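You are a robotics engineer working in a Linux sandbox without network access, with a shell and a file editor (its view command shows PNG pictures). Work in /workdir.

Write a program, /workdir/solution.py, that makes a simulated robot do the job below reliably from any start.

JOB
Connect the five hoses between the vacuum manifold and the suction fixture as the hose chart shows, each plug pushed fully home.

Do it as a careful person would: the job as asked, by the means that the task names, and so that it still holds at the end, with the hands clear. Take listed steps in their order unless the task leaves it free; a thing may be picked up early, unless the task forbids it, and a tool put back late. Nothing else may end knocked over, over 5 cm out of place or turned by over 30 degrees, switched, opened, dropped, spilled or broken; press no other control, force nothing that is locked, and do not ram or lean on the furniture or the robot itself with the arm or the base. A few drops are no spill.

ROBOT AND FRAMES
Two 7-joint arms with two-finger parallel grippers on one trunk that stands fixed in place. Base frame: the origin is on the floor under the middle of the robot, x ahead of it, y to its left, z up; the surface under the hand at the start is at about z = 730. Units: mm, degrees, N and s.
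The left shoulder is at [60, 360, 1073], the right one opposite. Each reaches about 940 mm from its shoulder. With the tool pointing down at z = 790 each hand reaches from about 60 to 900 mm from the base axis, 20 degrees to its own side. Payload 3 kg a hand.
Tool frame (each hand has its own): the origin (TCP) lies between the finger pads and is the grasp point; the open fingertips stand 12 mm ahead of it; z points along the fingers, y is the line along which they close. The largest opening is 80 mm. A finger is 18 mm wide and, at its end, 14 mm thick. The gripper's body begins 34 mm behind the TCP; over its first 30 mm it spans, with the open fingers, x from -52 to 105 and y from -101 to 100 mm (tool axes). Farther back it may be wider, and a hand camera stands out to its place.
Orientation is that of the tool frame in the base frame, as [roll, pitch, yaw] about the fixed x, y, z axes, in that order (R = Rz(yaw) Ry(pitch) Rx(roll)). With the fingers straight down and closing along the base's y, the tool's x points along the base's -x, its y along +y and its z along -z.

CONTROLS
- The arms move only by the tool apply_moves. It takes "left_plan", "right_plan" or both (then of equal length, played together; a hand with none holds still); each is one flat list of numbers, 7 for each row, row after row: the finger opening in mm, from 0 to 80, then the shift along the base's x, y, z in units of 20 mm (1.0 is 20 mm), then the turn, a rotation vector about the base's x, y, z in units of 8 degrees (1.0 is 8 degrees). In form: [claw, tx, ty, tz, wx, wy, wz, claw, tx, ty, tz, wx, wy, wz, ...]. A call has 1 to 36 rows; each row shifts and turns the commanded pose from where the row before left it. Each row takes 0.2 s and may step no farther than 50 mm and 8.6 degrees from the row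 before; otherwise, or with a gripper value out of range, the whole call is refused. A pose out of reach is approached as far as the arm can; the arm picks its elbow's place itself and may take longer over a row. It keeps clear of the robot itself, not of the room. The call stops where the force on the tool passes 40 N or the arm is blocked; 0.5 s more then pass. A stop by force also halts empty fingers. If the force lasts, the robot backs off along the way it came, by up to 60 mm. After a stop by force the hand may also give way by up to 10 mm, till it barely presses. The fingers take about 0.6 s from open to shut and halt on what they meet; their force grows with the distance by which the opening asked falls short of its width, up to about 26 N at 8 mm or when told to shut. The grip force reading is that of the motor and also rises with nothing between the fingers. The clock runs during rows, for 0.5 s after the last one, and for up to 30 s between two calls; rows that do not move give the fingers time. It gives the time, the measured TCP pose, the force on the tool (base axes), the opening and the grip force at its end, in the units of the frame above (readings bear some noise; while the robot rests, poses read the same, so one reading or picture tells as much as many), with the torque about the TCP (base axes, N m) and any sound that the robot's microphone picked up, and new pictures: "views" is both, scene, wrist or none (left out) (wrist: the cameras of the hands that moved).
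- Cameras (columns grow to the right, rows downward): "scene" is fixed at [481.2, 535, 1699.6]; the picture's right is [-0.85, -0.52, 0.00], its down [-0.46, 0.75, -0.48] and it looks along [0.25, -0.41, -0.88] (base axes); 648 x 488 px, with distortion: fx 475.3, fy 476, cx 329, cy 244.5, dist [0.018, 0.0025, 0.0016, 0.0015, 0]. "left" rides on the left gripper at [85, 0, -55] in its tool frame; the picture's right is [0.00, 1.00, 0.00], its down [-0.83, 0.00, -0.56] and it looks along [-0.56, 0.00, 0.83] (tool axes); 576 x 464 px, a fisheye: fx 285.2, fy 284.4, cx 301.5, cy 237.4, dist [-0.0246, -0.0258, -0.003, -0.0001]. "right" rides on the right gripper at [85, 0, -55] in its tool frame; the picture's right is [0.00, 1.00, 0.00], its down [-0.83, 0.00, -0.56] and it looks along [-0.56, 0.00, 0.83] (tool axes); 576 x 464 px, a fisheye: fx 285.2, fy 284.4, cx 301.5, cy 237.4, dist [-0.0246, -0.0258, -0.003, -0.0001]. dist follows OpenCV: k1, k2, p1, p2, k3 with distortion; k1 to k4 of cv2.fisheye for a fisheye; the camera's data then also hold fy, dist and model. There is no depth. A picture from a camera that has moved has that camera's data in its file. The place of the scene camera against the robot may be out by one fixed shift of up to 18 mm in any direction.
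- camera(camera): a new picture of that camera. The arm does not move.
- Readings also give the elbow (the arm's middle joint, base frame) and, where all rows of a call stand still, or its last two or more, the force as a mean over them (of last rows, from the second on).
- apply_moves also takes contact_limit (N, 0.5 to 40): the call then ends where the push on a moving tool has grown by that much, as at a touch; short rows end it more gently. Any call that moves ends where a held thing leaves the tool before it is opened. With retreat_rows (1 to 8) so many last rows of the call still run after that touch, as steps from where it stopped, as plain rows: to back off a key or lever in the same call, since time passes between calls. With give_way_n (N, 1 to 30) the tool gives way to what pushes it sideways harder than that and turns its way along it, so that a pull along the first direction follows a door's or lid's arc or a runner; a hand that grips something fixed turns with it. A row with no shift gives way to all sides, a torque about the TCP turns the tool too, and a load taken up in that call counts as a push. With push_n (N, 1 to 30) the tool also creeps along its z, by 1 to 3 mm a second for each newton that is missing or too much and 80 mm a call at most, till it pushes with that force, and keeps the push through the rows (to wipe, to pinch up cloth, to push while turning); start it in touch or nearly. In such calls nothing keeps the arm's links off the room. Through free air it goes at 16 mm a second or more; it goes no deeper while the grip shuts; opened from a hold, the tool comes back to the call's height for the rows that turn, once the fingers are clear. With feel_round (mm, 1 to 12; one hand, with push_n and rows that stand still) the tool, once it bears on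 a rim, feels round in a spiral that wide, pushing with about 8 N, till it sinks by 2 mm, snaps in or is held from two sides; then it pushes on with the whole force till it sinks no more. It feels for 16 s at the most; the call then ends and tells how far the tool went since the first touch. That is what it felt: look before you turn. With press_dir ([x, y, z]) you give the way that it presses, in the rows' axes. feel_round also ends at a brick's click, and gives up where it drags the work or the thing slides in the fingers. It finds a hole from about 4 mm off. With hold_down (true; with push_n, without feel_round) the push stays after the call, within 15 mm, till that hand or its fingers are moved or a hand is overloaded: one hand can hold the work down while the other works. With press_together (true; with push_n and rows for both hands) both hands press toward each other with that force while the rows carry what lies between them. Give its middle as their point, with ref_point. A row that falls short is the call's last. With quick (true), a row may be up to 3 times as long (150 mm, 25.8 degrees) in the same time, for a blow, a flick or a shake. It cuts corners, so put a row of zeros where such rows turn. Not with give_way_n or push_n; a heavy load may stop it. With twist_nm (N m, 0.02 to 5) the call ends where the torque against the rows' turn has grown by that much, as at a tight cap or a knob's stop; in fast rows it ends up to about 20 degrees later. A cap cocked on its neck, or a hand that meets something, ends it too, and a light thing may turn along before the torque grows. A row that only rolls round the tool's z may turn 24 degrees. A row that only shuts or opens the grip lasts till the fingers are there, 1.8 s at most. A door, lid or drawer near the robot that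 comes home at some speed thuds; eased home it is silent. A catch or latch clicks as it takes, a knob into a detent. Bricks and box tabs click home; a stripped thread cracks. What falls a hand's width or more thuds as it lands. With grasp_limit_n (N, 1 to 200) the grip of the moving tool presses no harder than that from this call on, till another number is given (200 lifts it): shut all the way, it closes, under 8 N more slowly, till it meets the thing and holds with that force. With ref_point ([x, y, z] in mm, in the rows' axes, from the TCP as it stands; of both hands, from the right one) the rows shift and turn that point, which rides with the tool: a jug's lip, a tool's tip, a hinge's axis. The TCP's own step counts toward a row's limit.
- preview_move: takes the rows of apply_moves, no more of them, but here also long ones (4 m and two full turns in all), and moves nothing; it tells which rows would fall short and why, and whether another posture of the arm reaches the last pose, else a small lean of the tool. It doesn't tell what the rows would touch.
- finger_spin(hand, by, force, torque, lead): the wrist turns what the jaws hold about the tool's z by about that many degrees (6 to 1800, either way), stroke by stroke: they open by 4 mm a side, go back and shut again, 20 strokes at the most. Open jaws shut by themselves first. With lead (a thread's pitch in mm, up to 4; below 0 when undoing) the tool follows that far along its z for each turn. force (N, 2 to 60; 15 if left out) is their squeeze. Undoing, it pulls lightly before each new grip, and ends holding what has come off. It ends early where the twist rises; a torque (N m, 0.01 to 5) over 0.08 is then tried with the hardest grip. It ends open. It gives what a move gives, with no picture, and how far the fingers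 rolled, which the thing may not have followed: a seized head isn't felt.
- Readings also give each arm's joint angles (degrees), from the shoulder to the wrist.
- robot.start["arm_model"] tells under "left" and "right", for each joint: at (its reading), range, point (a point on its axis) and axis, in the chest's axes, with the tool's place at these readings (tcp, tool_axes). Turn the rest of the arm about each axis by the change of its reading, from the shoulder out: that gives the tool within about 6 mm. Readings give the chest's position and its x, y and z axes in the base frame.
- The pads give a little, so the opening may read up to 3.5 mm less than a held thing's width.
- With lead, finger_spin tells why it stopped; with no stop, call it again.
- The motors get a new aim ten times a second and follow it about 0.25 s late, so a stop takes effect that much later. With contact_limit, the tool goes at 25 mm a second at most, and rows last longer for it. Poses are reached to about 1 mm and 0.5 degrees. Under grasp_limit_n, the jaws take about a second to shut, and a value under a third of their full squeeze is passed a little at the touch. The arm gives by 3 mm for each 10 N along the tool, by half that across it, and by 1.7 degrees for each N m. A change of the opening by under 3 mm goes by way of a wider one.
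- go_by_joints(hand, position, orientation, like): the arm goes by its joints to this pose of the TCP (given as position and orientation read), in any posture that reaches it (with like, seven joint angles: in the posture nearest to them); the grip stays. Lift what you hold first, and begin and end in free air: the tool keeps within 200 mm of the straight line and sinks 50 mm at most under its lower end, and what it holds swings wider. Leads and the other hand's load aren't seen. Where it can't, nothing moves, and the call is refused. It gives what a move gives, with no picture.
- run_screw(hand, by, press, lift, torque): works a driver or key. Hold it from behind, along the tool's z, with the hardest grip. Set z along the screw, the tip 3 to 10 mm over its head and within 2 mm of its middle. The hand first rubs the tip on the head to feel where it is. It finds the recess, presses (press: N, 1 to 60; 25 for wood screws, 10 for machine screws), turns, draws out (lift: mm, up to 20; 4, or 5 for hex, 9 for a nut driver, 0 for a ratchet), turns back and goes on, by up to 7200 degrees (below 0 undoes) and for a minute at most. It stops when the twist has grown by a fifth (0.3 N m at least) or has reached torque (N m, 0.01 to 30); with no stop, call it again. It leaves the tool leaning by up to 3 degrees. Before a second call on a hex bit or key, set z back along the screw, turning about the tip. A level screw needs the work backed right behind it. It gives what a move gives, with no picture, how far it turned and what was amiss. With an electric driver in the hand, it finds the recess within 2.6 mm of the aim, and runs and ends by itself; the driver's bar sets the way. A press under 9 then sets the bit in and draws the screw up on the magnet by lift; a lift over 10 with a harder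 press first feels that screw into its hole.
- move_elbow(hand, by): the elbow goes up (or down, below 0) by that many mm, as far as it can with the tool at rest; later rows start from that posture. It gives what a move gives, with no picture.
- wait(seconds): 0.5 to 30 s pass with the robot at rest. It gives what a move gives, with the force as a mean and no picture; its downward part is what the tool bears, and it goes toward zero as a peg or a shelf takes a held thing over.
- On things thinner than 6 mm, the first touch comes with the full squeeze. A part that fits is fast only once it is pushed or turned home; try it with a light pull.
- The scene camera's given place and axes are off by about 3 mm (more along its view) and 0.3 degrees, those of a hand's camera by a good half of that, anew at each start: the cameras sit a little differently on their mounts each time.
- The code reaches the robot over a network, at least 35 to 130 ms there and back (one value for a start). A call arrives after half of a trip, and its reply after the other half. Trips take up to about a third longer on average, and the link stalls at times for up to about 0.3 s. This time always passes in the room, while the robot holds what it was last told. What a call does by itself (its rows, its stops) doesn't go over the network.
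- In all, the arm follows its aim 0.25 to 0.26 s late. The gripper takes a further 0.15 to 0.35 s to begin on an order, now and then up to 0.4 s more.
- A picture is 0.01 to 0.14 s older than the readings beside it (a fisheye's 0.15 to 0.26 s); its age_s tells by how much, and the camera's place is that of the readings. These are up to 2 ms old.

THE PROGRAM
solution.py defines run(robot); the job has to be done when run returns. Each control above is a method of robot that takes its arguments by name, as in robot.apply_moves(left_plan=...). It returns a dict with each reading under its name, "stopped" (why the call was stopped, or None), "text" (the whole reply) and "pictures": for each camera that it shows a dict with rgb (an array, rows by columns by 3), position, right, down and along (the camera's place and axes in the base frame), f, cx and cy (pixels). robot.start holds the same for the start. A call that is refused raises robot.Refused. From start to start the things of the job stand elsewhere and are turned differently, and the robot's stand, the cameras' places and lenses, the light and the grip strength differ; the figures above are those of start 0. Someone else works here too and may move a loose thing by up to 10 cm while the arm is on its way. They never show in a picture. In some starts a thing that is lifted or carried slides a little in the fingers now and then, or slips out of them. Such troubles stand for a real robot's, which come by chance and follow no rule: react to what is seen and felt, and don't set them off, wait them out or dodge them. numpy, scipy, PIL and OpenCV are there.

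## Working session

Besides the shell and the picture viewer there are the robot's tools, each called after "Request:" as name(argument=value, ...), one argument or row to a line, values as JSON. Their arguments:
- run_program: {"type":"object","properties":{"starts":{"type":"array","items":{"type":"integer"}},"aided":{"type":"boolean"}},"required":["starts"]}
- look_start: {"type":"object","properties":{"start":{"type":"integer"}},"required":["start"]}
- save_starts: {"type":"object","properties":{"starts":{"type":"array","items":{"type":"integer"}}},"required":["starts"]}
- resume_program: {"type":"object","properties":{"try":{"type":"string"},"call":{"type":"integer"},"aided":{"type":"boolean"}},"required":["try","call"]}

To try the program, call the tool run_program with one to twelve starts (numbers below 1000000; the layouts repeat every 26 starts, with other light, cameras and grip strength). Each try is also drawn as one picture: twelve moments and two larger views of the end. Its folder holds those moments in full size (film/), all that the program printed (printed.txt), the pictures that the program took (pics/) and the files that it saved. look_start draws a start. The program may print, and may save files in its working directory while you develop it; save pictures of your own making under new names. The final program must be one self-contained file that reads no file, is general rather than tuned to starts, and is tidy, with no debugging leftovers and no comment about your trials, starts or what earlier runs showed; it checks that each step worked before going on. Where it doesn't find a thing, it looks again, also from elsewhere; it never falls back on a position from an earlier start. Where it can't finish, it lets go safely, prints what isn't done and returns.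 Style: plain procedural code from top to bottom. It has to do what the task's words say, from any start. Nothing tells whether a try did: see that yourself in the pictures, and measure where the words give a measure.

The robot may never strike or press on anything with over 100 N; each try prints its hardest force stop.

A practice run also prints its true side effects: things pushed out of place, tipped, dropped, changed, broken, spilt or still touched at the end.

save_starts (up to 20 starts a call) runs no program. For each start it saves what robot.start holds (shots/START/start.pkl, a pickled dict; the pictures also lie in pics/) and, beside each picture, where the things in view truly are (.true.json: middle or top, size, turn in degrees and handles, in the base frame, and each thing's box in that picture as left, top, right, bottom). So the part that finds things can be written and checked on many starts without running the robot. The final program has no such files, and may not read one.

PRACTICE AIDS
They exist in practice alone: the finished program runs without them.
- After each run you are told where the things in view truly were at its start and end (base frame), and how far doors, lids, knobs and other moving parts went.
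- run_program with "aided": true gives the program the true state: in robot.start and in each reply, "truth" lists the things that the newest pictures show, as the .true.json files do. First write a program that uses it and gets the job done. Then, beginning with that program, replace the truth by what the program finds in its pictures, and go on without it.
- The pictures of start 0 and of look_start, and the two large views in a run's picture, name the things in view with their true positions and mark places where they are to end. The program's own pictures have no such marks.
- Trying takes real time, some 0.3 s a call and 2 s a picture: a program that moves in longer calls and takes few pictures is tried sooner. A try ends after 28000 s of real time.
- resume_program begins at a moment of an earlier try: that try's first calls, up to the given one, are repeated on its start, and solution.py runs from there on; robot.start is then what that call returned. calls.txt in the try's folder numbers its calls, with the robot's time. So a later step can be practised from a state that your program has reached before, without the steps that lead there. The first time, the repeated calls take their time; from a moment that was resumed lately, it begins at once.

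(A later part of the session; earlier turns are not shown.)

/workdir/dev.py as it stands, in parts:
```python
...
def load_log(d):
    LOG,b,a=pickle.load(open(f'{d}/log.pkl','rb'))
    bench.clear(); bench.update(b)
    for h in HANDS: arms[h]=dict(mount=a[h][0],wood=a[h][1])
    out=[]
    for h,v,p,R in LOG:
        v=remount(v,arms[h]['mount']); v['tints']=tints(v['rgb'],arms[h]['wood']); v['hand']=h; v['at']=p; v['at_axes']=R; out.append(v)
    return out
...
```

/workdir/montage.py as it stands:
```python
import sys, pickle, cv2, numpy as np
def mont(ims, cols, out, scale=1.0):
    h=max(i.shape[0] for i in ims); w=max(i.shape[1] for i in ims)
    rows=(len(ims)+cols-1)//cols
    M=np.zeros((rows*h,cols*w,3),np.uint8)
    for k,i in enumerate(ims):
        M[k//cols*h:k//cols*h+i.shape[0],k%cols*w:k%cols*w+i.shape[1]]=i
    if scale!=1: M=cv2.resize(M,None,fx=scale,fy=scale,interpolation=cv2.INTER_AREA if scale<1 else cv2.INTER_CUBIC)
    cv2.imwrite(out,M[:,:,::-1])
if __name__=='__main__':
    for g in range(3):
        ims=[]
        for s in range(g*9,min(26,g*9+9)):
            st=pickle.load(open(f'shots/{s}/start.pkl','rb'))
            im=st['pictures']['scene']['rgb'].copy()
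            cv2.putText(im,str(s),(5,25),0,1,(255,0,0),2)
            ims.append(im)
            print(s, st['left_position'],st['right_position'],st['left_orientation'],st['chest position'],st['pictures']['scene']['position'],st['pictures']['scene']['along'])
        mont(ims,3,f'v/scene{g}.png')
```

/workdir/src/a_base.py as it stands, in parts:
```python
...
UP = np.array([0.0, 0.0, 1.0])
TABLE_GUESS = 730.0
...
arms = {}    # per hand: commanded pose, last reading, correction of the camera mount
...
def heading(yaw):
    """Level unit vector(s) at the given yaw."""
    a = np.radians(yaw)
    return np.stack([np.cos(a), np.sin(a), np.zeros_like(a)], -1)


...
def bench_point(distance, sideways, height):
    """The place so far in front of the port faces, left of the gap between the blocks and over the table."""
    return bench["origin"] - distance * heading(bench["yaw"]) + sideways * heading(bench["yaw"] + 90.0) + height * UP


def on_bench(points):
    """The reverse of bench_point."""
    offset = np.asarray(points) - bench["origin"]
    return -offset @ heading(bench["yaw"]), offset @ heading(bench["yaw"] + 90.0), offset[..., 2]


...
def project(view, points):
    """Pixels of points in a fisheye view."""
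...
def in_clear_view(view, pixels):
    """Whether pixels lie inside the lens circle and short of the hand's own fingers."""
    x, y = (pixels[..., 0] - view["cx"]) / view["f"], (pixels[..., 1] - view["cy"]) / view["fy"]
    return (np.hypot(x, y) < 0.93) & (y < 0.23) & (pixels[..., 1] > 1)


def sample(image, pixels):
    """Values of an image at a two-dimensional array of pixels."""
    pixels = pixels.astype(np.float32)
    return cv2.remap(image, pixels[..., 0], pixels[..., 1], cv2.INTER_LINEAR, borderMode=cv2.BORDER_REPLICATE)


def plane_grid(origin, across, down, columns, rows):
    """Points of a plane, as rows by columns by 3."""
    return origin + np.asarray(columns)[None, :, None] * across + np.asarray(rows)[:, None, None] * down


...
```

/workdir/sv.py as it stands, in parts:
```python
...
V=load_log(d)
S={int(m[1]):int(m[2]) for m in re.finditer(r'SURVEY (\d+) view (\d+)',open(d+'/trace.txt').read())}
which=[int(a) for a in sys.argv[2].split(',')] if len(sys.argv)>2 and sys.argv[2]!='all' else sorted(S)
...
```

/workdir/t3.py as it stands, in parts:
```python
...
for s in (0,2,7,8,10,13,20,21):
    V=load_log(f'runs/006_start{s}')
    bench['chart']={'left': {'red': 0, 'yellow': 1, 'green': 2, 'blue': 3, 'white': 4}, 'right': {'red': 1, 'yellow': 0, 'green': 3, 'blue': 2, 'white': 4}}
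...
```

Request:
run_program(
  starts=[1,3,4,5,6,9,11,12,14],
  aided=true,
)

```text
start 1: the program ran to its end; ended at 49 s after 33 calls; force stops 0; side effects: none; picture: runs/010_start1/film.png
truly, at the start (base frame, mm): red hose middle [623.0, 135.0, 735.0]; red hose plug middle [653.0, 402.0, 738.0], turned -2.0 degrees; red hose plug middle [572.0, -129.0, 738.0], turned 170.0 degrees; yellow hose middle [697.0, -40.0, 734.0]; yellow hose plug middle [708.0, 229.0, 738.0], turned 8.0 degrees; yellow hose plug middle [686.0, -309.0, 738.0], turned 65.0 degrees; green hose middle [522.0, -26.0, 734.0]; green hose plug middle [556.0, 240.0, 738.0], turned -2.0 degrees; green hose plug middle [488.0, -293.0, 738.0], turned 157.0 degrees; blue hose middle [778.0, -68.0, 734.0]; blue hose plug middle [756.0, 200.0, 738.0], turned 19.0 degrees; blue hose plug middle [800.0, -336.0, 738.0], turned 16.0 degrees; white hose middle [617.0, 99.0, 734.0]; white hose plug middle [590.0, 365.0, 738.0], turned 3.0 degrees; white hose plug middle [643.0, -168.0, 738.0], turned 6.0 degrees
truly, at the end (base frame, mm): red hose middle [623.0, 135.0, 735.0]; red hose plug middle [653.0, 402.0, 738.0], turned -2.0 degrees; red hose plug middle [572.0, -129.0, 738.0], turned 170.0 degrees; yellow hose middle [697.0, -40.0, 734.0]; yellow hose plug middle [708.0, 229.0, 738.0], turned 8.0 degrees; yellow hose plug middle [686.0, -309.0, 738.0], turned 65.0 degrees; green hose middle [522.0, -26.0, 734.0]; green hose plug middle [556.0, 240.0, 738.0], turned -2.0 degrees; green hose plug middle [488.0, -293.0, 738.0], turned 157.0 degrees; blue hose middle [778.0, -68.0, 734.0]; blue hose plug middle [756.0, 200.0, 738.0], turned 19.0 degrees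; blue hose plug middle [800.0, -336.0, 738.0], turned 16.0 degrees; white hose middle [617.0, 99.0, 734.0]; white hose plug middle [590.0, 365.0, 738.0], turned 3.0 degrees; white hose plug middle [643.0, -168.0, 738.0], turned 6.0 degrees

start 3: the program ran to its end; ended at 50 s after 33 calls; force stops 0; side effects: none; picture: runs/010_start3/film.png
truly, at the start (base frame, mm): red hose middle [575.0, 26.0, 737.0]; red hose plug middle [586.0, 290.0, 738.0], turned 6.0 degrees; red hose plug middle [489.0, -225.0, 739.0], turned 156.0 degrees; yellow hose middle [668.0, 90.0, 735.0]; yellow hose plug middle [662.0, 358.0, 738.0], turned -176.0 degrees; yellow hose plug middle [638.0, -176.0, 738.0], turned -24.0 degrees; green hose middle [543.0, 76.0, 734.0]; green hose plug middle [517.0, 342.0, 738.0], turned -2.0 degrees; green hose plug middle [609.0, -184.0, 738.0], turned -167.0 degrees; blue hose middle [717.0, -22.0, 734.0]; blue hose plug middle [722.0, 246.0, 738.0], turned 170.0 degrees; blue hose plug middle [709.0, -291.0, 738.0], turned 0.0 degrees; white hose middle [654.0, -34.0, 734.0]; white hose plug middle [635.0, 235.0, 738.0], turned 14.0 degrees; white hose plug middle [674.0, -302.0, 738.0], turned 157.0 degrees
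truly, at the end (base frame, mm): red hose middle [575.0, 26.0, 737.0]; red hose plug middle [586.0, 290.0, 738.0], turned 6.0 degrees; red hose plug middle [489.0, -225.0, 739.0], turned 156.0 degrees; yellow hose middle [668.0, 90.0, 735.0]; yellow hose plug middle [662.0, 358.0, 738.0], turned -176.0 degrees; yellow hose plug middle [638.0, -176.0, 738.0], turned -24.0 degrees; green hose middle [543.0, 76.0, 734.0]; green hose plug middle [517.0, 342.0, 738.0], turned -2.0 degrees; green hose plug middle [609.0, -184.0, 738.0], turned -167.0 degrees; blue hose middle [717.0, -22.0, 734.0]; blue hose plug middle [722.0, 246.0, 738.0], turned 170.0 degrees; blue hose plug middle [709.0, -291.0, 738.0], turned 0.0 degrees; white hose middle [654.0, -34.0, 734.0]; white hose plug middle [635.0, 235.0, 738.0], turned 14.0 degrees; white hose plug middle [674.0, -302.0, 738.0], turned 157.0 degrees

start 4: the program ran to its end; ended at 47 s after 33 calls; force stops 0; side effects: none; picture: runs/010_start4/film.png
truly, at the start (base frame, mm): red hose middle [563.0, 81.0, 736.0]; red hose plug middle [487.0, 338.0, 738.0], turned 19.0 degrees; red hose plug middle [614.0, -183.0, 738.0], turned -172.0 degrees; yellow hose middle [677.0, 147.0, 734.0]; yellow hose plug middle [652.0, 415.0, 738.0], turned 15.0 degrees; yellow hose plug middle [702.0, -121.0, 738.0], turned 70.0 degrees; green hose middle [552.0, 7.0, 734.0]; green hose plug middle [528.0, 274.0, 739.0], turned -156.0 degrees; green hose plug middle [598.0, -258.0, 738.0], turned 11.0 degrees; blue hose middle [734.0, -1.0, 734.0]; blue hose plug middle [760.0, 266.0, 738.0], turned 8.0 degrees; blue hose plug middle [708.0, -269.0, 738.0], turned 6.0 degrees; white hose middle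 [580.0, 81.0, 735.0]; white hose plug middle [596.0, 345.0, 738.0], turned -172.0 degrees; white hose plug middle [492.0, -169.0, 738.0], turned -38.0 degrees
truly, at the end (base frame, mm): red hose middle [563.0, 81.0, 736.0]; red hose plug middle [487.0, 338.0, 738.0], turned 19.0 degrees; red hose plug middle [614.0, -183.0, 738.0], turned -172.0 degrees; yellow hose middle [677.0, 147.0, 734.0]; yellow hose plug middle [652.0, 415.0, 738.0], turned 15.0 degrees; yellow hose plug middle [702.0, -121.0, 738.0], turned 70.0 degrees; green hose middle [552.0, 7.0, 734.0]; green hose plug middle [528.0, 274.0, 739.0], turned -156.0 degrees; green hose plug middle [598.0, -258.0, 738.0], turned 11.0 degrees; blue hose middle [734.0, -1.0, 734.0]; blue hose plug middle [760.0, 266.0, 738.0], turned 8.0 degrees; blue hose plug middle [708.0, -269.0, 738.0], turned 6.0 degrees; white hose middle [580.0, 81.0, 735.0]; white hose plug middle [596.0, 345.0, 738.0], turned -172.0 degrees; white hose plug middle [492.0, -169.0, 738.0], turned -38.0 degrees

start 5: the program ran to its end; ended at 50 s after 33 calls; force stops 0; side effects: none; picture: runs/010_start5/film.png
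truly, at the start (base frame, mm): red hose middle [566.0, 97.0, 734.0]; red hose plug middle [526.0, 363.0, 738.0], turned 30.0 degrees; red hose plug middle [606.0, -169.0, 738.0], turned 20.0 degrees; yellow hose middle [651.0, 113.0, 734.0]; yellow hose plug middle [620.0, 380.0, 738.0], turned 16.0 degrees; yellow hose plug middle [683.0, -154.0, 738.0], turned 81.0 degrees; green hose middle [483.0, 112.0, 734.0]; green hose plug middle [468.0, 380.0, 738.0], turned 8.0 degrees; green hose plug middle [498.0, -157.0, 738.0], turned 173.0 degrees; blue hose middle [723.0, 22.0, 734.0]; blue hose plug middle [713.0, 290.0, 738.0], turned 16.0 degrees; blue hose plug middle [732.0, -247.0, 738.0], turned 13.0 degrees; white hose middle [627.0, -12.0, 734.0]; white hose plug middle [622.0, 257.0, 738.0], turned 6.0 degrees; white hose plug middle [631.0, -281.0, 738.0], turned 169.0 degrees
truly, at the end (base frame, mm): red hose middle [566.0, 97.0, 734.0]; red hose plug middle [526.0, 363.0, 738.0], turned 30.0 degrees; red hose plug middle [606.0, -169.0, 738.0], turned 20.0 degrees; yellow hose middle [651.0, 113.0, 734.0]; yellow hose plug middle [620.0, 380.0, 738.0], turned 16.0 degrees; yellow hose plug middle [683.0, -154.0, 738.0], turned 81.0 degrees; green hose middle [483.0, 112.0, 734.0]; green hose plug middle [468.0, 380.0, 738.0], turned 8.0 degrees; green hose plug middle [498.0, -157.0, 738.0], turned 173.0 degrees; blue hose middle [723.0, 22.0, 734.0]; blue hose plug middle [713.0, 290.0, 738.0], turned 16.0 degrees; blue hose plug middle [732.0, -247.0, 738.0], turned 13.0 degrees; white hose middle [627.0, -12.0, 734.0]; white hose plug middle [622.0, 257.0, 738.0], turned 6.0 degrees; white hose plug middle [631.0, -281.0, 738.0], turned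 169.0 degrees

start 6: the program ran to its end; ended at 47 s after 33 calls; force stops 0; side effects: none; picture: runs/010_start6/film.png
truly, at the start (base frame, mm): red hose middle [580.0, 78.0, 734.0]; red hose plug middle [547.0, 345.0, 738.0], turned 28.0 degrees; red hose plug middle [613.0, -189.0, 738.0], turned 18.0 degrees; yellow hose middle [774.0, 73.0, 735.0]; yellow hose plug middle [771.0, 341.0, 738.0], turned -176.0 degrees; yellow hose plug middle [744.0, -193.0, 738.0], turned -22.0 degrees; green hose middle [563.0, -33.0, 734.0]; green hose plug middle [537.0, 234.0, 738.0], turned 10.0 degrees; green hose plug middle [588.0, -301.0, 738.0], turned 174.0 degrees; blue hose middle [765.0, -61.0, 734.0]; blue hose plug middle [741.0, 205.0, 738.0], turned 4.0 degrees; blue hose plug middle [791.0, -328.0, 738.0], turned 7.0 degrees; white hose middle [693.0, -19.0, 734.0]; white hose plug middle [636.0, 244.0, 738.0], turned 16.0 degrees; white hose plug middle [751.0, -282.0, 738.0], turned -170.0 degrees
truly, at the end (base frame, mm): red hose middle [580.0, 78.0, 734.0]; red hose plug middle [547.0, 345.0, 738.0], turned 28.0 degrees; red hose plug middle [613.0, -189.0, 738.0], turned 18.0 degrees; yellow hose middle [774.0, 73.0, 735.0]; yellow hose plug middle [771.0, 341.0, 738.0], turned -176.0 degrees; yellow hose plug middle [744.0, -193.0, 738.0], turned -22.0 degrees; green hose middle [563.0, -33.0, 734.0]; green hose plug middle [537.0, 234.0, 738.0], turned 10.0 degrees; green hose plug middle [588.0, -301.0, 738.0], turned 174.0 degrees; blue hose middle [765.0, -61.0, 734.0]; blue hose plug middle [741.0, 205.0, 738.0], turned 4.0 degrees; blue hose plug middle [791.0, -328.0, 738.0], turned 7.0 degrees; white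 hose middle [693.0, -19.0, 734.0]; white hose plug middle [636.0, 244.0, 738.0], turned 16.0 degrees; white hose plug middle [751.0, -282.0, 738.0], turned -170.0 degrees

start 9: the program ran to its end; ended at 48 s after 33 calls; force stops 0; side effects: none; picture: runs/010_start9/film.png
truly, at the start (base frame, mm): red hose middle [593.0, 182.0, 734.0]; red hose plug middle [570.0, 450.0, 738.0], turned 27.0 degrees; red hose plug middle [617.0, -86.0, 738.0], turned 16.0 degrees; yellow hose middle [643.0, 95.0, 734.0]; yellow hose plug middle [636.0, 364.0, 738.0], turned 11.0 degrees; yellow hose plug middle [650.0, -174.0, 738.0], turned 65.0 degrees; green hose middle [436.0, 106.0, 734.0]; green hose plug middle [422.0, 375.0, 738.0], turned 8.0 degrees; green hose plug middle [450.0, -162.0, 738.0], turned 173.0 degrees; blue hose middle [723.0, 68.0, 734.0]; blue hose plug middle [726.0, 337.0, 738.0], turned 13.0 degrees; blue hose plug middle [721.0, -201.0, 738.0], turned 11.0 degrees; white hose middle [564.0, 87.0, 734.0]; white hose plug middle [537.0, 355.0, 738.0], turned 10.0 degrees; white hose plug middle [590.0, -180.0, 738.0], turned 175.0 degrees
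truly, at the end (base frame, mm): red hose middle [593.0, 182.0, 734.0]; red hose plug middle [570.0, 450.0, 738.0], turned 27.0 degrees; red hose plug middle [617.0, -86.0, 738.0], turned 16.0 degrees; yellow hose middle [643.0, 95.0, 734.0]; yellow hose plug middle [636.0, 364.0, 738.0], turned 11.0 degrees; yellow hose plug middle [650.0, -174.0, 738.0], turned 65.0 degrees; green hose middle [436.0, 106.0, 734.0]; green hose plug middle [422.0, 375.0, 738.0], turned 8.0 degrees; green hose plug middle [450.0, -162.0, 738.0], turned 173.0 degrees; blue hose middle [723.0, 68.0, 734.0]; blue hose plug middle [726.0, 337.0, 738.0], turned 13.0 degrees; blue hose plug middle [721.0, -201.0, 738.0], turned 11.0 degrees; white hose middle [564.0, 87.0, 734.0]; white hose plug middle [537.0, 355.0, 738.0], turned 10.0 degrees; white hose plug middle [590.0, -180.0, 738.0], turned 175.0 degrees

start 11: the program ran to its end; ended at 48 s after 34 calls; force stops 0; side effects: none; picture: runs/010_start11/film.png
truly, at the start (base frame, mm): red hose middle [589.0, 165.0, 735.0]; red hose plug middle [599.0, 432.0, 738.0], turned 177.0 degrees; red hose plug middle [528.0, -91.0, 738.0], turned -47.0 degrees; yellow hose middle [658.0, 99.0, 734.0]; yellow hose plug middle [661.0, 368.0, 738.0], turned 32.0 degrees; yellow hose plug middle [654.0, -170.0, 738.0], turned 28.0 degrees; green hose middle [420.0, -13.0, 734.0]; green hose plug middle [431.0, 256.0, 738.0], turned 2.0 degrees; green hose plug middle [409.0, -282.0, 738.0], turned 167.0 degrees; blue hose middle [607.0, -9.0, 735.0]; blue hose plug middle [647.0, 253.0, 738.0], turned -28.0 degrees; blue hose plug middle [613.0, -276.0, 738.0], turned -179.0 degrees; white hose middle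 [539.0, -48.0, 734.0]; white hose plug middle [532.0, 221.0, 738.0], turned 7.0 degrees; white hose plug middle [545.0, -317.0, 738.0], turned 175.0 degrees
truly, at the end (base frame, mm): red hose middle [589.0, 165.0, 735.0]; red hose plug middle [599.0, 432.0, 738.0], turned 177.0 degrees; red hose plug middle [528.0, -91.0, 738.0], turned -47.0 degrees; yellow hose middle [658.0, 99.0, 734.0]; yellow hose plug middle [661.0, 368.0, 738.0], turned 32.0 degrees; yellow hose plug middle [654.0, -170.0, 738.0], turned 28.0 degrees; green hose middle [420.0, -13.0, 734.0]; green hose plug middle [431.0, 256.0, 738.0], turned 2.0 degrees; green hose plug middle [409.0, -282.0, 738.0], turned 167.0 degrees; blue hose middle [607.0, -9.0, 735.0]; blue hose plug middle [647.0, 253.0, 738.0], turned -28.0 degrees; blue hose plug middle [613.0, -276.0, 738.0], turned -179.0 degrees; white hose middle [539.0, -48.0, 734.0]; white hose plug middle [532.0, 221.0, 738.0], turned 7.0 degrees; white hose plug middle [545.0, -317.0, 738.0], turned 175.0 degrees

start 12: the program ran to its end; ended at 49 s after 33 calls; force stops 0; side effects: none; picture: runs/010_start12/film.png
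truly, at the start (base frame, mm): red hose middle [543.0, 47.0, 734.0]; red hose plug middle [490.0, 311.0, 738.0], turned 110.0 degrees; red hose plug middle [600.0, -216.0, 738.0], turned 30.0 degrees; yellow hose middle [707.0, 55.0, 735.0]; yellow hose plug middle [749.0, 321.0, 738.0], turned 171.0 degrees; yellow hose plug middle [659.0, -209.0, 738.0], turned -12.0 degrees; green hose middle [594.0, -108.0, 734.0]; green hose plug middle [536.0, 155.0, 738.0], turned 16.0 degrees; green hose plug middle [648.0, -372.0, 738.0], turned -171.0 degrees; blue hose middle [723.0, 80.0, 735.0]; blue hose plug middle [682.0, 346.0, 738.0], turned 8.0 degrees; blue hose plug middle [771.0, -184.0, 738.0], turned -169.0 degrees; white hose middle [737.0, -11.0, 734.0]; white hose plug middle [775.0, 255.0, 738.0], turned 167.0 degrees; white hose plug middle [705.0, -278.0, 738.0], turned 1.0 degrees
truly, at the end (base frame, mm): red hose middle [543.0, 47.0, 734.0]; red hose plug middle [490.0, 311.0, 738.0], turned 110.0 degrees; red hose plug middle [600.0, -216.0, 738.0], turned 30.0 degrees; yellow hose middle [707.0, 55.0, 735.0]; yellow hose plug middle [749.0, 321.0, 738.0], turned 171.0 degrees; yellow hose plug middle [659.0, -209.0, 738.0], turned -12.0 degrees; green hose middle [594.0, -108.0, 734.0]; green hose plug middle [536.0, 155.0, 738.0], turned 16.0 degrees; green hose plug middle [648.0, -372.0, 738.0], turned -171.0 degrees; blue hose middle [723.0, 80.0, 735.0]; blue hose plug middle [682.0, 346.0, 738.0], turned 8.0 degrees; blue hose plug middle [771.0, -184.0, 738.0], turned -169.0 degrees; white hose middle [737.0, -11.0, 734.0]; white hose plug middle [775.0, 255.0, 738.0], turned 167.0 degrees; white hose plug middle [705.0, -278.0,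 738.0], turned 1.0 degrees

start 14: the program ran to its end; ended at 50 s after 33 calls; force stops 0; side effects: none; picture: runs/010_start14/film.png
truly, at the start (base frame, mm): red hose middle [534.0, 155.0, 736.0]; red hose plug middle [501.0, 421.0, 738.0], turned -172.0 degrees; red hose plug middle [616.0, -96.0, 738.0], turned 29.0 degrees; yellow hose middle [625.0, 197.0, 734.0]; yellow hose plug middle [587.0, 462.0, 738.0], turned 151.0 degrees; yellow hose plug middle [688.0, -64.0, 738.0], turned 17.0 degrees; green hose middle [561.0, 88.0, 734.0]; green hose plug middle [574.0, 357.0, 738.0], turned -1.0 degrees; green hose plug middle [544.0, -180.0, 738.0], turned -180.0 degrees; blue hose middle [741.0, 133.0, 734.0]; blue hose plug middle [725.0, 401.0, 738.0], turned 17.0 degrees; blue hose plug middle [757.0, -136.0, 738.0], turned 15.0 degrees; white hose middle [672.0, 133.0, 736.0]; white hose plug middle [682.0, 402.0, 739.0], turned -156.0 degrees; white hose plug middle [658.0, -136.0, 738.0], turned -5.0 degrees
truly, at the end (base frame, mm): red hose middle [534.0, 155.0, 736.0]; red hose plug middle [501.0, 421.0, 738.0], turned -172.0 degrees; red hose plug middle [616.0, -96.0, 738.0], turned 29.0 degrees; yellow hose middle [625.0, 197.0, 734.0]; yellow hose plug middle [587.0, 462.0, 738.0], turned 151.0 degrees; yellow hose plug middle [688.0, -64.0, 738.0], turned 17.0 degrees; green hose middle [561.0, 88.0, 734.0]; green hose plug middle [574.0, 357.0, 738.0], turned -1.0 degrees; green hose plug middle [544.0, -180.0, 738.0], turned -180.0 degrees; blue hose middle [741.0, 133.0, 734.0]; blue hose plug middle [725.0, 401.0, 738.0], turned 17.0 degrees; blue hose plug middle [757.0, -136.0, 738.0], turned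 15.0 degrees; white hose middle [672.0, 133.0, 736.0]; white hose plug middle [682.0, 402.0, 739.0], turned -156.0 degrees; white hose plug middle [658.0, -136.0, 738.0], turned -5.0 degrees
```

Request:
run_program(
  starts=[15,16,17,18,19,22,23,24,25],
  aided=true,
)

```text
start 15: the program ran to its end; ended at 51 s after 33 calls; force stops 0; side effects: none; picture: runs/011_start15/film.png
truly, at the start (base frame, mm): red hose middle [684.0, 126.0, 734.0]; red hose plug middle [655.0, 393.0, 738.0], turned 27.0 degrees; red hose plug middle [714.0, -142.0, 738.0], turned 19.0 degrees; yellow hose middle [785.0, 125.0, 734.0]; yellow hose plug middle [761.0, 392.0, 738.0], turned -178.0 degrees; yellow hose plug middle [773.0, -141.0, 738.0], turned -9.0 degrees; green hose middle [558.0, -13.0, 734.0]; green hose plug middle [515.0, 252.0, 738.0], turned 14.0 degrees; green hose plug middle [600.0, -279.0, 738.0], turned 179.0 degrees; blue hose middle [762.0, -29.0, 735.0]; blue hose plug middle [788.0, 239.0, 739.0], turned -30.0 degrees; blue hose plug middle [748.0, -297.0, 738.0], turned -179.0 degrees; white hose middle [681.0, 35.0, 734.0]; white hose plug middle [650.0, 302.0, 738.0], turned 13.0 degrees; white hose plug middle [711.0, -232.0, 738.0], turned 164.0 degrees
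truly, at the end (base frame, mm): red hose middle [684.0, 126.0, 734.0]; red hose plug middle [655.0, 393.0, 738.0], turned 27.0 degrees; red hose plug middle [714.0, -142.0, 738.0], turned 19.0 degrees; yellow hose middle [785.0, 125.0, 734.0]; yellow hose plug middle [761.0, 392.0, 738.0], turned -178.0 degrees; yellow hose plug middle [773.0, -141.0, 738.0], turned -9.0 degrees; green hose middle [558.0, -13.0, 734.0]; green hose plug middle [515.0, 252.0, 738.0], turned 14.0 degrees; green hose plug middle [600.0, -279.0, 738.0], turned 179.0 degrees; blue hose middle [762.0, -29.0, 735.0]; blue hose plug middle [788.0, 239.0, 739.0], turned -30.0 degrees; blue hose plug middle [748.0, -297.0, 738.0], turned -179.0 degrees; white hose middle [681.0, 35.0, 734.0]; white hose plug middle [650.0, 302.0, 738.0], turned 13.0 degrees; white hose plug middle [711.0, -232.0, 738.0], turned 164.0 degrees

start 16: the program ran to its end; ended at 49 s after 33 calls; force stops 0; side effects: none; picture: runs/011_start16/film.png
truly, at the start (base frame, mm): red hose middle [589.0, 77.0, 735.0]; red hose plug middle [536.0, 339.0, 738.0], turned -166.0 degrees; red hose plug middle [591.0, -189.0, 738.0], turned -24.0 degrees; yellow hose middle [764.0, 84.0, 736.0]; yellow hose plug middle [788.0, 350.0, 738.0], turned -179.0 degrees; yellow hose plug middle [683.0, -169.0, 738.0], turned -44.0 degrees; green hose middle [603.0, -97.0, 734.0]; green hose plug middle [513.0, 156.0, 738.0], turned 138.0 degrees; green hose plug middle [673.0, -356.0, 738.0], turned 10.0 degrees; blue hose middle [711.0, 85.0, 734.0]; blue hose plug middle [749.0, 351.0, 738.0], turned -1.0 degrees; blue hose plug middle [661.0, -179.0, 738.0], turned 162.0 degrees; white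 hose middle [720.0, -48.0, 735.0]; white hose plug middle [654.0, 212.0, 738.0], turned -172.0 degrees; white hose plug middle [785.0, -307.0, 738.0], turned 8.0 degrees
truly, at the end (base frame, mm): red hose middle [589.0, 77.0, 735.0]; red hose plug middle [536.0, 339.0, 738.0], turned -166.0 degrees; red hose plug middle [591.0, -189.0, 738.0], turned -24.0 degrees; yellow hose middle [764.0, 84.0, 736.0]; yellow hose plug middle [788.0, 350.0, 738.0], turned -179.0 degrees; yellow hose plug middle [683.0, -169.0, 738.0], turned -44.0 degrees; green hose middle [603.0, -97.0, 734.0]; green hose plug middle [513.0, 156.0, 738.0], turned 138.0 degrees; green hose plug middle [673.0, -356.0, 738.0], turned 10.0 degrees; blue hose middle [711.0, 85.0, 734.0]; blue hose plug middle [749.0, 351.0, 738.0], turned -1.0 degrees; blue hose plug middle [661.0, -179.0, 738.0], turned 162.0 degrees; white hose middle [720.0, -48.0, 735.0]; white hose plug middle [654.0, 212.0, 738.0], turned -172.0 degrees; white hose plug middle [785.0, -307.0, 738.0], turned 8.0 degrees

start 17: the program ran to its end; ended at 48 s after 33 calls; force stops 0; side effects: none; picture: runs/011_start17/film.png
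truly, at the start (base frame, mm): red hose middle [531.0, 133.0, 734.0]; red hose plug middle [582.0, 397.0, 738.0], turned 164.0 degrees; red hose plug middle [479.0, -130.0, 738.0], turned 137.0 degrees; yellow hose middle [784.0, 106.0, 734.0]; yellow hose plug middle [804.0, 374.0, 738.0], turned 6.0 degrees; yellow hose plug middle [764.0, -163.0, 738.0], turned 63.0 degrees; green hose middle [546.0, -6.0, 736.0]; green hose plug middle [479.0, 253.0, 738.0], turned -152.0 degrees; green hose plug middle [584.0, -272.0, 738.0], turned 8.0 degrees; blue hose middle [614.0, 95.0, 734.0]; blue hose plug middle [647.0, 362.0, 738.0], turned -1.0 degrees; blue hose plug middle [595.0, -173.0, 738.0], turned 164.0 degrees; white hose middle [707.0, 65.0, 734.0]; white hose plug middle [760.0, 328.0, 738.0], turned -7.0 degrees; white hose plug middle [653.0, -199.0, 738.0], turned 158.0 degrees
truly, at the end (base frame, mm): red hose middle [531.0, 133.0, 734.0]; red hose plug middle [582.0, 397.0, 738.0], turned 164.0 degrees; red hose plug middle [479.0, -130.0, 738.0], turned 137.0 degrees; yellow hose middle [784.0, 106.0, 734.0]; yellow hose plug middle [804.0, 374.0, 738.0], turned 6.0 degrees; yellow hose plug middle [764.0, -163.0, 738.0], turned 63.0 degrees; green hose middle [546.0, -6.0, 736.0]; green hose plug middle [479.0, 253.0, 738.0], turned -152.0 degrees; green hose plug middle [584.0, -272.0, 738.0], turned 8.0 degrees; blue hose middle [614.0, 95.0, 734.0]; blue hose plug middle [647.0, 362.0, 738.0], turned -1.0 degrees; blue hose plug middle [595.0, -173.0, 738.0], turned 164.0 degrees; white hose middle [707.0, 65.0, 734.0]; white hose plug middle [760.0, 328.0, 738.0], turned -7.0 degrees; white hose plug middle [653.0, -199.0, 738.0],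 turned 158.0 degrees

start 18: the program ran to its end; ended at 74 s after 51 calls; force stops 0; side effects: none; picture: runs/011_start18/film.png
truly, at the start (base frame, mm): red hose middle [499.0, 39.0, 734.0]; red hose plug middle [503.0, 308.0, 738.0], turned 95.0 degrees; red hose plug middle [495.0, -230.0, 738.0], turned 14.0 degrees; yellow hose middle [576.0, 70.0, 734.0]; yellow hose plug middle [631.0, 332.0, 738.0], turned -6.0 degrees; yellow hose plug middle [475.0, -176.0, 738.0], turned -170.0 degrees; green hose middle [442.0, -51.0, 734.0]; green hose plug middle [437.0, 218.0, 738.0], turned 8.0 degrees; green hose plug middle [447.0, -320.0, 738.0], turned 159.0 degrees; blue hose middle [680.0, 132.0, 734.0]; blue hose plug middle [699.0, 401.0, 738.0], turned 10.0 degrees; blue hose plug middle [662.0, -136.0, 738.0], turned 7.0 degrees; white hose middle [595.0, -46.0, 735.0]; white hose plug middle [524.0, 205.0, 738.0], turned 21.0 degrees; white hose plug middle [571.0, -307.0, 738.0], turned 163.0 degrees
truly, at the end (base frame, mm): red hose middle [499.0, 39.0, 734.0]; red hose plug middle [503.0, 308.0, 738.0], turned 95.0 degrees; red hose plug middle [495.0, -230.0, 738.0], turned 14.0 degrees; yellow hose middle [576.0, 70.0, 734.0]; yellow hose plug middle [631.0, 332.0, 738.0], turned -6.0 degrees; yellow hose plug middle [475.0, -176.0, 738.0], turned -170.0 degrees; green hose middle [442.0, -51.0, 734.0]; green hose plug middle [437.0, 218.0, 738.0], turned 8.0 degrees; green hose plug middle [447.0, -320.0, 738.0], turned 159.0 degrees; blue hose middle [680.0, 132.0, 734.0]; blue hose plug middle [699.0, 401.0, 738.0], turned 10.0 degrees; blue hose plug middle [662.0, -136.0, 738.0], turned 7.0 degrees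; white hose middle [595.0, -46.0, 735.0]; white hose plug middle [524.0, 205.0, 738.0], turned 21.0 degrees; white hose plug middle [571.0, -307.0, 738.0], turned 163.0 degrees

start 19: the program ran to its end; ended at 48 s after 33 calls; force stops 0; side effects: none; picture: runs/011_start19/film.png
truly, at the start (base frame, mm): red hose middle [653.0, 163.0, 735.0]; red hose plug middle [688.0, 430.0, 738.0], turned -10.0 degrees; red hose plug middle [618.0, -102.0, 738.0], turned 169.0 degrees; yellow hose middle [666.0, 180.0, 737.0]; yellow hose plug middle [723.0, 444.0, 738.0], turned -13.0 degrees; yellow hose plug middle [603.0, -81.0, 738.0], turned 167.0 degrees; green hose middle [537.0, -16.0, 734.0]; green hose plug middle [512.0, 252.0, 738.0], turned 10.0 degrees; green hose plug middle [562.0, -283.0, 738.0], turned 175.0 degrees; blue hose middle [628.0, 140.0, 734.0]; blue hose plug middle [577.0, 403.0, 738.0], turned 12.0 degrees; blue hose plug middle [655.0, -126.0, 738.0], turned 146.0 degrees; white hose middle [712.0, -67.0, 734.0]; white hose plug middle [723.0, 201.0, 738.0], turned 4.0 degrees; white hose plug middle [700.0, -336.0, 738.0], turned 144.0 degrees
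truly, at the end (base frame, mm): red hose middle [653.0, 163.0, 735.0]; red hose plug middle [688.0, 430.0, 738.0], turned -10.0 degrees; red hose plug middle [618.0, -102.0, 738.0], turned 169.0 degrees; yellow hose middle [666.0, 180.0, 737.0]; yellow hose plug middle [723.0, 444.0, 738.0], turned -13.0 degrees; yellow hose plug middle [603.0, -81.0, 738.0], turned 167.0 degrees; green hose middle [537.0, -16.0, 734.0]; green hose plug middle [512.0, 252.0, 738.0], turned 10.0 degrees; green hose plug middle [562.0, -283.0, 738.0], turned 175.0 degrees; blue hose middle [628.0, 140.0, 734.0]; blue hose plug middle [577.0, 403.0, 738.0], turned 12.0 degrees; blue hose plug middle [655.0, -126.0, 738.0], turned 146.0 degrees; white hose middle [712.0, -67.0, 734.0]; white hose plug middle [723.0, 201.0, 738.0], turned 4.0 degrees; white hose plug middle [700.0, -336.0, 738.0], turned 144.0 degrees

start 22: the program ran to its end; ended at 49 s after 33 calls; force stops 0; side effects: none; picture: runs/011_start22/film.png
truly, at the start (base frame, mm): red hose middle [562.0, 73.0, 734.0]; red hose plug middle [558.0, 342.0, 738.0], turned 23.0 degrees; red hose plug middle [566.0, -196.0, 738.0], turned 12.0 degrees; yellow hose middle [620.0, 69.0, 734.0]; yellow hose plug middle [618.0, 338.0, 738.0], turned 147.0 degrees; yellow hose plug middle [639.0, -199.0, 738.0], turned 18.0 degrees; green hose middle [503.0, -24.0, 734.0]; green hose plug middle [515.0, 245.0, 738.0], turned 2.0 degrees; green hose plug middle [490.0, -293.0, 738.0], turned 167.0 degrees; blue hose middle [721.0, 87.0, 734.0]; blue hose plug middle [733.0, 356.0, 738.0], turned 12.0 degrees; blue hose plug middle [708.0, -181.0, 738.0], turned 9.0 degrees; white hose middle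 [675.0, -32.0, 734.0]; white hose plug middle [695.0, 236.0, 738.0], turned 10.0 degrees; white hose plug middle [672.0, -301.0, 738.0], turned 47.0 degrees
truly, at the end (base frame, mm): red hose middle [562.0, 73.0, 734.0]; red hose plug middle [558.0, 342.0, 738.0], turned 23.0 degrees; red hose plug middle [566.0, -196.0, 738.0], turned 12.0 degrees; yellow hose middle [620.0, 69.0, 734.0]; yellow hose plug middle [618.0, 338.0, 738.0], turned 147.0 degrees; yellow hose plug middle [639.0, -199.0, 738.0], turned 18.0 degrees; green hose middle [503.0, -24.0, 734.0]; green hose plug middle [515.0, 245.0, 738.0], turned 2.0 degrees; green hose plug middle [490.0, -293.0, 738.0], turned 167.0 degrees; blue hose middle [721.0, 87.0, 734.0]; blue hose plug middle [733.0, 356.0, 738.0], turned 12.0 degrees; blue hose plug middle [708.0, -181.0, 738.0], turned 9.0 degrees; white hose middle [675.0, -32.0, 734.0]; white hose plug middle [695.0, 236.0, 738.0], turned 10.0 degrees; white hose plug middle [672.0, -301.0, 738.0], turned 47.0 degrees

start 23: the program ran to its end; ended at 53 s after 33 calls; force stops 0; side effects: none; picture: runs/011_start23/film.png
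truly, at the start (base frame, mm): red hose middle [453.0, 180.0, 734.0]; red hose plug middle [479.0, 448.0, 738.0], turned 16.0 degrees; red hose plug middle [427.0, -87.0, 738.0], turned 6.0 degrees; yellow hose middle [559.0, 138.0, 734.0]; yellow hose plug middle [516.0, 403.0, 738.0], turned 7.0 degrees; yellow hose plug middle [595.0, -128.0, 738.0], turned 178.0 degrees; green hose middle [388.0, 132.0, 734.0]; green hose plug middle [399.0, 400.0, 738.0], turned 2.0 degrees; green hose plug middle [377.0, -137.0, 738.0], turned 167.0 degrees; blue hose middle [659.0, -11.0, 734.0]; blue hose plug middle [673.0, 257.0, 738.0], turned 11.0 degrees; blue hose plug middle [644.0, -280.0, 738.0], turned 8.0 degrees; white hose middle [520.0, 50.0, 736.0]; white hose plug middle [612.0, 293.0, 738.0], turned -38.0 degrees; white hose plug middle [523.0, -213.0, 738.0], turned -166.0 degrees
truly, at the end (base frame, mm): red hose middle [453.0, 180.0, 734.0]; red hose plug middle [479.0, 448.0, 738.0], turned 16.0 degrees; red hose plug middle [427.0, -87.0, 738.0], turned 6.0 degrees; yellow hose middle [559.0, 138.0, 734.0]; yellow hose plug middle [516.0, 403.0, 738.0], turned 7.0 degrees; yellow hose plug middle [595.0, -128.0, 738.0], turned 178.0 degrees; green hose middle [388.0, 132.0, 734.0]; green hose plug middle [399.0, 400.0, 738.0], turned 2.0 degrees; green hose plug middle [377.0, -137.0, 738.0], turned 167.0 degrees; blue hose middle [659.0, -11.0, 734.0]; blue hose plug middle [673.0, 257.0, 738.0], turned 11.0 degrees; blue hose plug middle [644.0, -280.0, 738.0], turned 8.0 degrees; white hose middle [520.0, 50.0, 736.0]; white hose plug middle [612.0, 293.0, 738.0], turned -38.0 degrees; white hose plug middle [523.0, -213.0, 738.0], turned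 -166.0 degrees

start 24: the program ran to its end; ended at 50 s after 33 calls; force stops 0; side effects: none; picture: runs/011_start24/film.png
truly, at the start (base frame, mm): red hose middle [525.0, 121.0, 734.0]; red hose plug middle [612.0, 375.0, 738.0], turned 110.0 degrees; red hose plug middle [477.0, -142.0, 738.0], turned 4.0 degrees; yellow hose middle [660.0, 93.0, 734.0]; yellow hose plug middle [643.0, 361.0, 738.0], turned 7.0 degrees; yellow hose plug middle [685.0, -175.0, 738.0], turned 147.0 degrees; green hose middle [566.0, -53.0, 736.0]; green hose plug middle [634.0, 204.0, 738.0], turned -25.0 degrees; green hose plug middle [564.0, -318.0, 738.0], turned -169.0 degrees; blue hose middle [714.0, 105.0, 734.0]; blue hose plug middle [705.0, 374.0, 738.0], turned 16.0 degrees; blue hose plug middle [723.0, -164.0, 738.0], turned 13.0 degrees; white hose middle [579.0, 76.0, 735.0]; white hose plug middle [501.0, 332.0, 738.0], turned 21.0 degrees; white hose plug middle [622.0, -189.0, 738.0], turned -173.0 degrees
truly, at the end (base frame, mm): red hose middle [525.0, 121.0, 734.0]; red hose plug middle [612.0, 375.0, 738.0], turned 110.0 degrees; red hose plug middle [477.0, -142.0, 738.0], turned 4.0 degrees; yellow hose middle [660.0, 93.0, 734.0]; yellow hose plug middle [643.0, 361.0, 738.0], turned 7.0 degrees; yellow hose plug middle [685.0, -175.0, 738.0], turned 147.0 degrees; green hose middle [566.0, -53.0, 736.0]; green hose plug middle [634.0, 204.0, 738.0], turned -25.0 degrees; green hose plug middle [564.0, -318.0, 738.0], turned -169.0 degrees; blue hose middle [714.0, 105.0, 734.0]; blue hose plug middle [705.0, 374.0, 738.0], turned 16.0 degrees; blue hose plug middle [723.0, -164.0, 738.0], turned 13.0 degrees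; white hose middle [579.0, 76.0, 735.0]; white hose plug middle [501.0, 332.0, 738.0], turned 21.0 degrees; white hose plug middle [622.0, -189.0, 738.0], turned -173.0 degrees

start 25: the program ran to its end; ended at 46 s after 33 calls; force stops 0; side effects: none; picture: runs/011_start25/film.png
truly, at the start (base frame, mm): red hose middle [558.0, 129.0, 734.0]; red hose plug middle [611.0, 392.0, 738.0], turned 167.0 degrees; red hose plug middle [516.0, -137.0, 738.0], turned -4.0 degrees; yellow hose middle [721.0, 154.0, 734.0]; yellow hose plug middle [724.0, 420.0, 738.0], turned 180.0 degrees; yellow hose plug middle [649.0, -101.0, 738.0], turned -23.0 degrees; green hose middle [594.0, 168.0, 735.0]; green hose plug middle [507.0, 421.0, 738.0], turned -157.0 degrees; green hose plug middle [628.0, -95.0, 738.0], turned -3.0 degrees; blue hose middle [755.0, 63.0, 735.0]; blue hose plug middle [783.0, 330.0, 738.0], turned -2.0 degrees; blue hose plug middle [695.0, -198.0, 738.0], turned 163.0 degrees; white hose middle [716.0, 75.0, 736.0]; white hose plug middle [634.0, 330.0, 738.0], turned -161.0 degrees; white hose plug middle [774.0, -187.0, 738.0], turned 5.0 degrees
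truly, at the end (base frame, mm): red hose middle [558.0, 129.0, 734.0]; red hose plug middle [611.0, 392.0, 738.0], turned 167.0 degrees; red hose plug middle [516.0, -137.0, 738.0], turned -4.0 degrees; yellow hose middle [721.0, 154.0, 734.0]; yellow hose plug middle [724.0, 420.0, 738.0], turned 180.0 degrees; yellow hose plug middle [649.0, -101.0, 738.0], turned -23.0 degrees; green hose middle [594.0, 168.0, 735.0]; green hose plug middle [507.0, 421.0, 738.0], turned -157.0 degrees; green hose plug middle [628.0, -95.0, 738.0], turned -3.0 degrees; blue hose middle [755.0, 63.0, 735.0]; blue hose plug middle [783.0, 330.0, 738.0], turned -2.0 degrees; blue hose plug middle [695.0, -198.0, 738.0], turned 163.0 degrees; white hose middle [716.0, 75.0, 736.0]; white hose plug middle [634.0, 330.0, 738.0], turned -161.0 degrees; white hose plug middle [774.0, -187.0, 738.0], turned 5.0 degrees
```

```bash
cd /workdir && cat >> dev.py <<'E'

def ortho(views,sc=2.6,label=''):
    pts=plane_grid(bench_point(-60,540,8),heading(-90.),heading(180.),np.arange(0,1080,sc),np.arange(0,590,sc))
    a,b=[sample(v['rgb'],project(v,pts))*(200*np.array([1,.87,.7])/arms[v['hand']]['wood']/1.1) for v in views]
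    im=np.clip(np.where((on_bench(pts)[1]>0)[...,None],a,b),0,255).astype(np.uint8).copy()
    cv2.putText(im,str(label),(5,im.shape[0]-8),0,0.7,(0,0,0),2)
    return im
def opx(p,sc=2.6):
    q=np.asarray(p)-bench_point(-60,540,8); return int(round(-q[1]/sc)),int(round(-q[0]/sc))
def first_survey(s):
    import re,os
    d=[x for x in (f'runs/010_start{s}',f'runs/011_start{s}',f'runs/006_start{s}') if os.path.exists(x)][0]
    V=load_log(d)
    n=11 if '006' in d else int(re.search(r'SURVEY 1 view (\d+)',open(d+'/trace.txt').read())[1])
    return V[n:n+2]
E
grep -h chart runs/01[01]*/trace.txt | sort | uniq -c; cat > t4.py <<'E'
exec(open('dev.py').read())
ims=[ortho(first_survey(s),2.8,s)[:165] for s in range(26)]
for s,im in enumerate(ims): cv2.putText(im,str(s),(3,20),0,0.7,(0,0,0),2)
mont(ims,4,'v/a.png')
E
python3 t4.py
```

```text
     18 chart True {'left': {'red': 0, 'yellow': 1, 'green': 2, 'blue': 3, 'white': 4}, 'right': {'red': 1, 'yellow': 0, 'green': 3, 'blue': 2, 'white': 4}}
```

View /workdir/v/a.png

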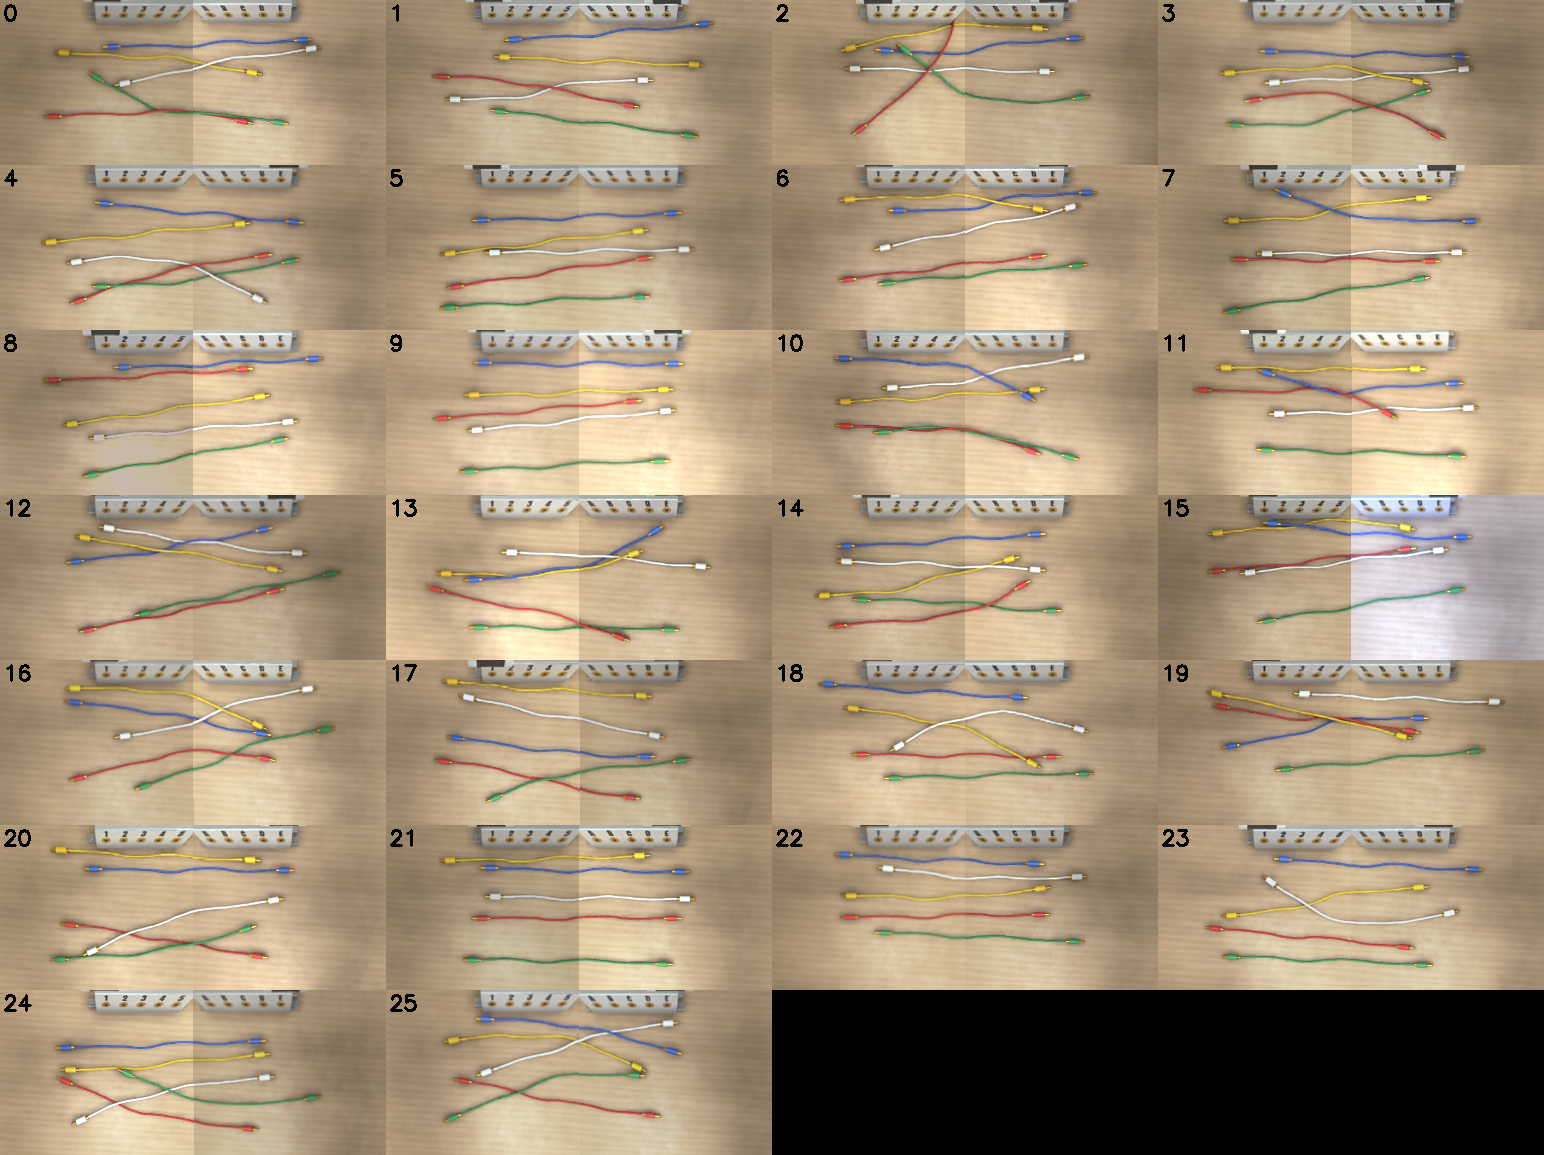

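```bash
cd /workdir && cat > t5.py <<'E'
exec(open('dev.py').read())
import os
for s in range(26):
    d=[x for x in (f'runs/010_start{s}',f'runs/011_start{s}',f'runs/006_start{s}') if os.path.exists(x)][0]
    V=load_log(d); out=[]
    for v in V[:2]:
        pts=plane_grid(TABLE_GUESS*UP,heading(0.),heading(90.),np.arange(300,750,6),np.arange(-500,600,6)); px=project(v,pts)
        c=sample(v['rgb'],px)[in_clear_view(v,px)].astype(float)+1; m=np.median(c,0); w=arms[v['hand']]['wood']
        out.append(f"{m.round()} warm {np.log(m[0]/m[2]):.2f} off {np.round(np.log(w/m)[[0,2]]-np.log(w/m)[1],2)} n {len(c)}")
    if s in (15,18) or s%5==0 or max(abs(np.log(w/m)[[0,2]]-np.log(w/m)[1]))>0.04: print(s,len(V),*out)
E
python3 t5.py
```

```text
0 13 [186. 148. 107.] warm 0.55 off [0.   0.02] n 7669 [178. 168. 140.] warm 0.24 off [-0.01 -0.  ] n 7845
5 15 [182. 157. 119.] warm 0.42 off [-0.  0.] n 7823 [196. 175. 135.] warm 0.37 off [ 0.   -0.02] n 7801
10 13 [143. 126.  95.] warm 0.41 off [ 0.01 -0.01] n 7730 [162. 145. 111.] warm 0.38 off [ 0.01 -0.02] n 7839
15 15 [162. 149. 121.] warm 0.29 off [0. 0.] n 7769 [154. 154. 132.] warm 0.15 off [ 0.09 -0.24] n 7585
18 23 [175. 155. 123.] warm 0.35 off [-0.   -0.02] n 7658 [162. 141. 111.] warm 0.38 off [ 0.01 -0.03] n 7713
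20 13 [130. 112.  85.] warm 0.42 off [0.01 0.01] n 7656 [145. 127.  96.] warm 0.41 off [ 0.01 -0.01] n 7758
25 15 [197. 171. 128.] warm 0.43 off [ 0. -0.] n 7727 [189. 165. 128.] warm 0.39 off [ 0. -0.] n 7528
```

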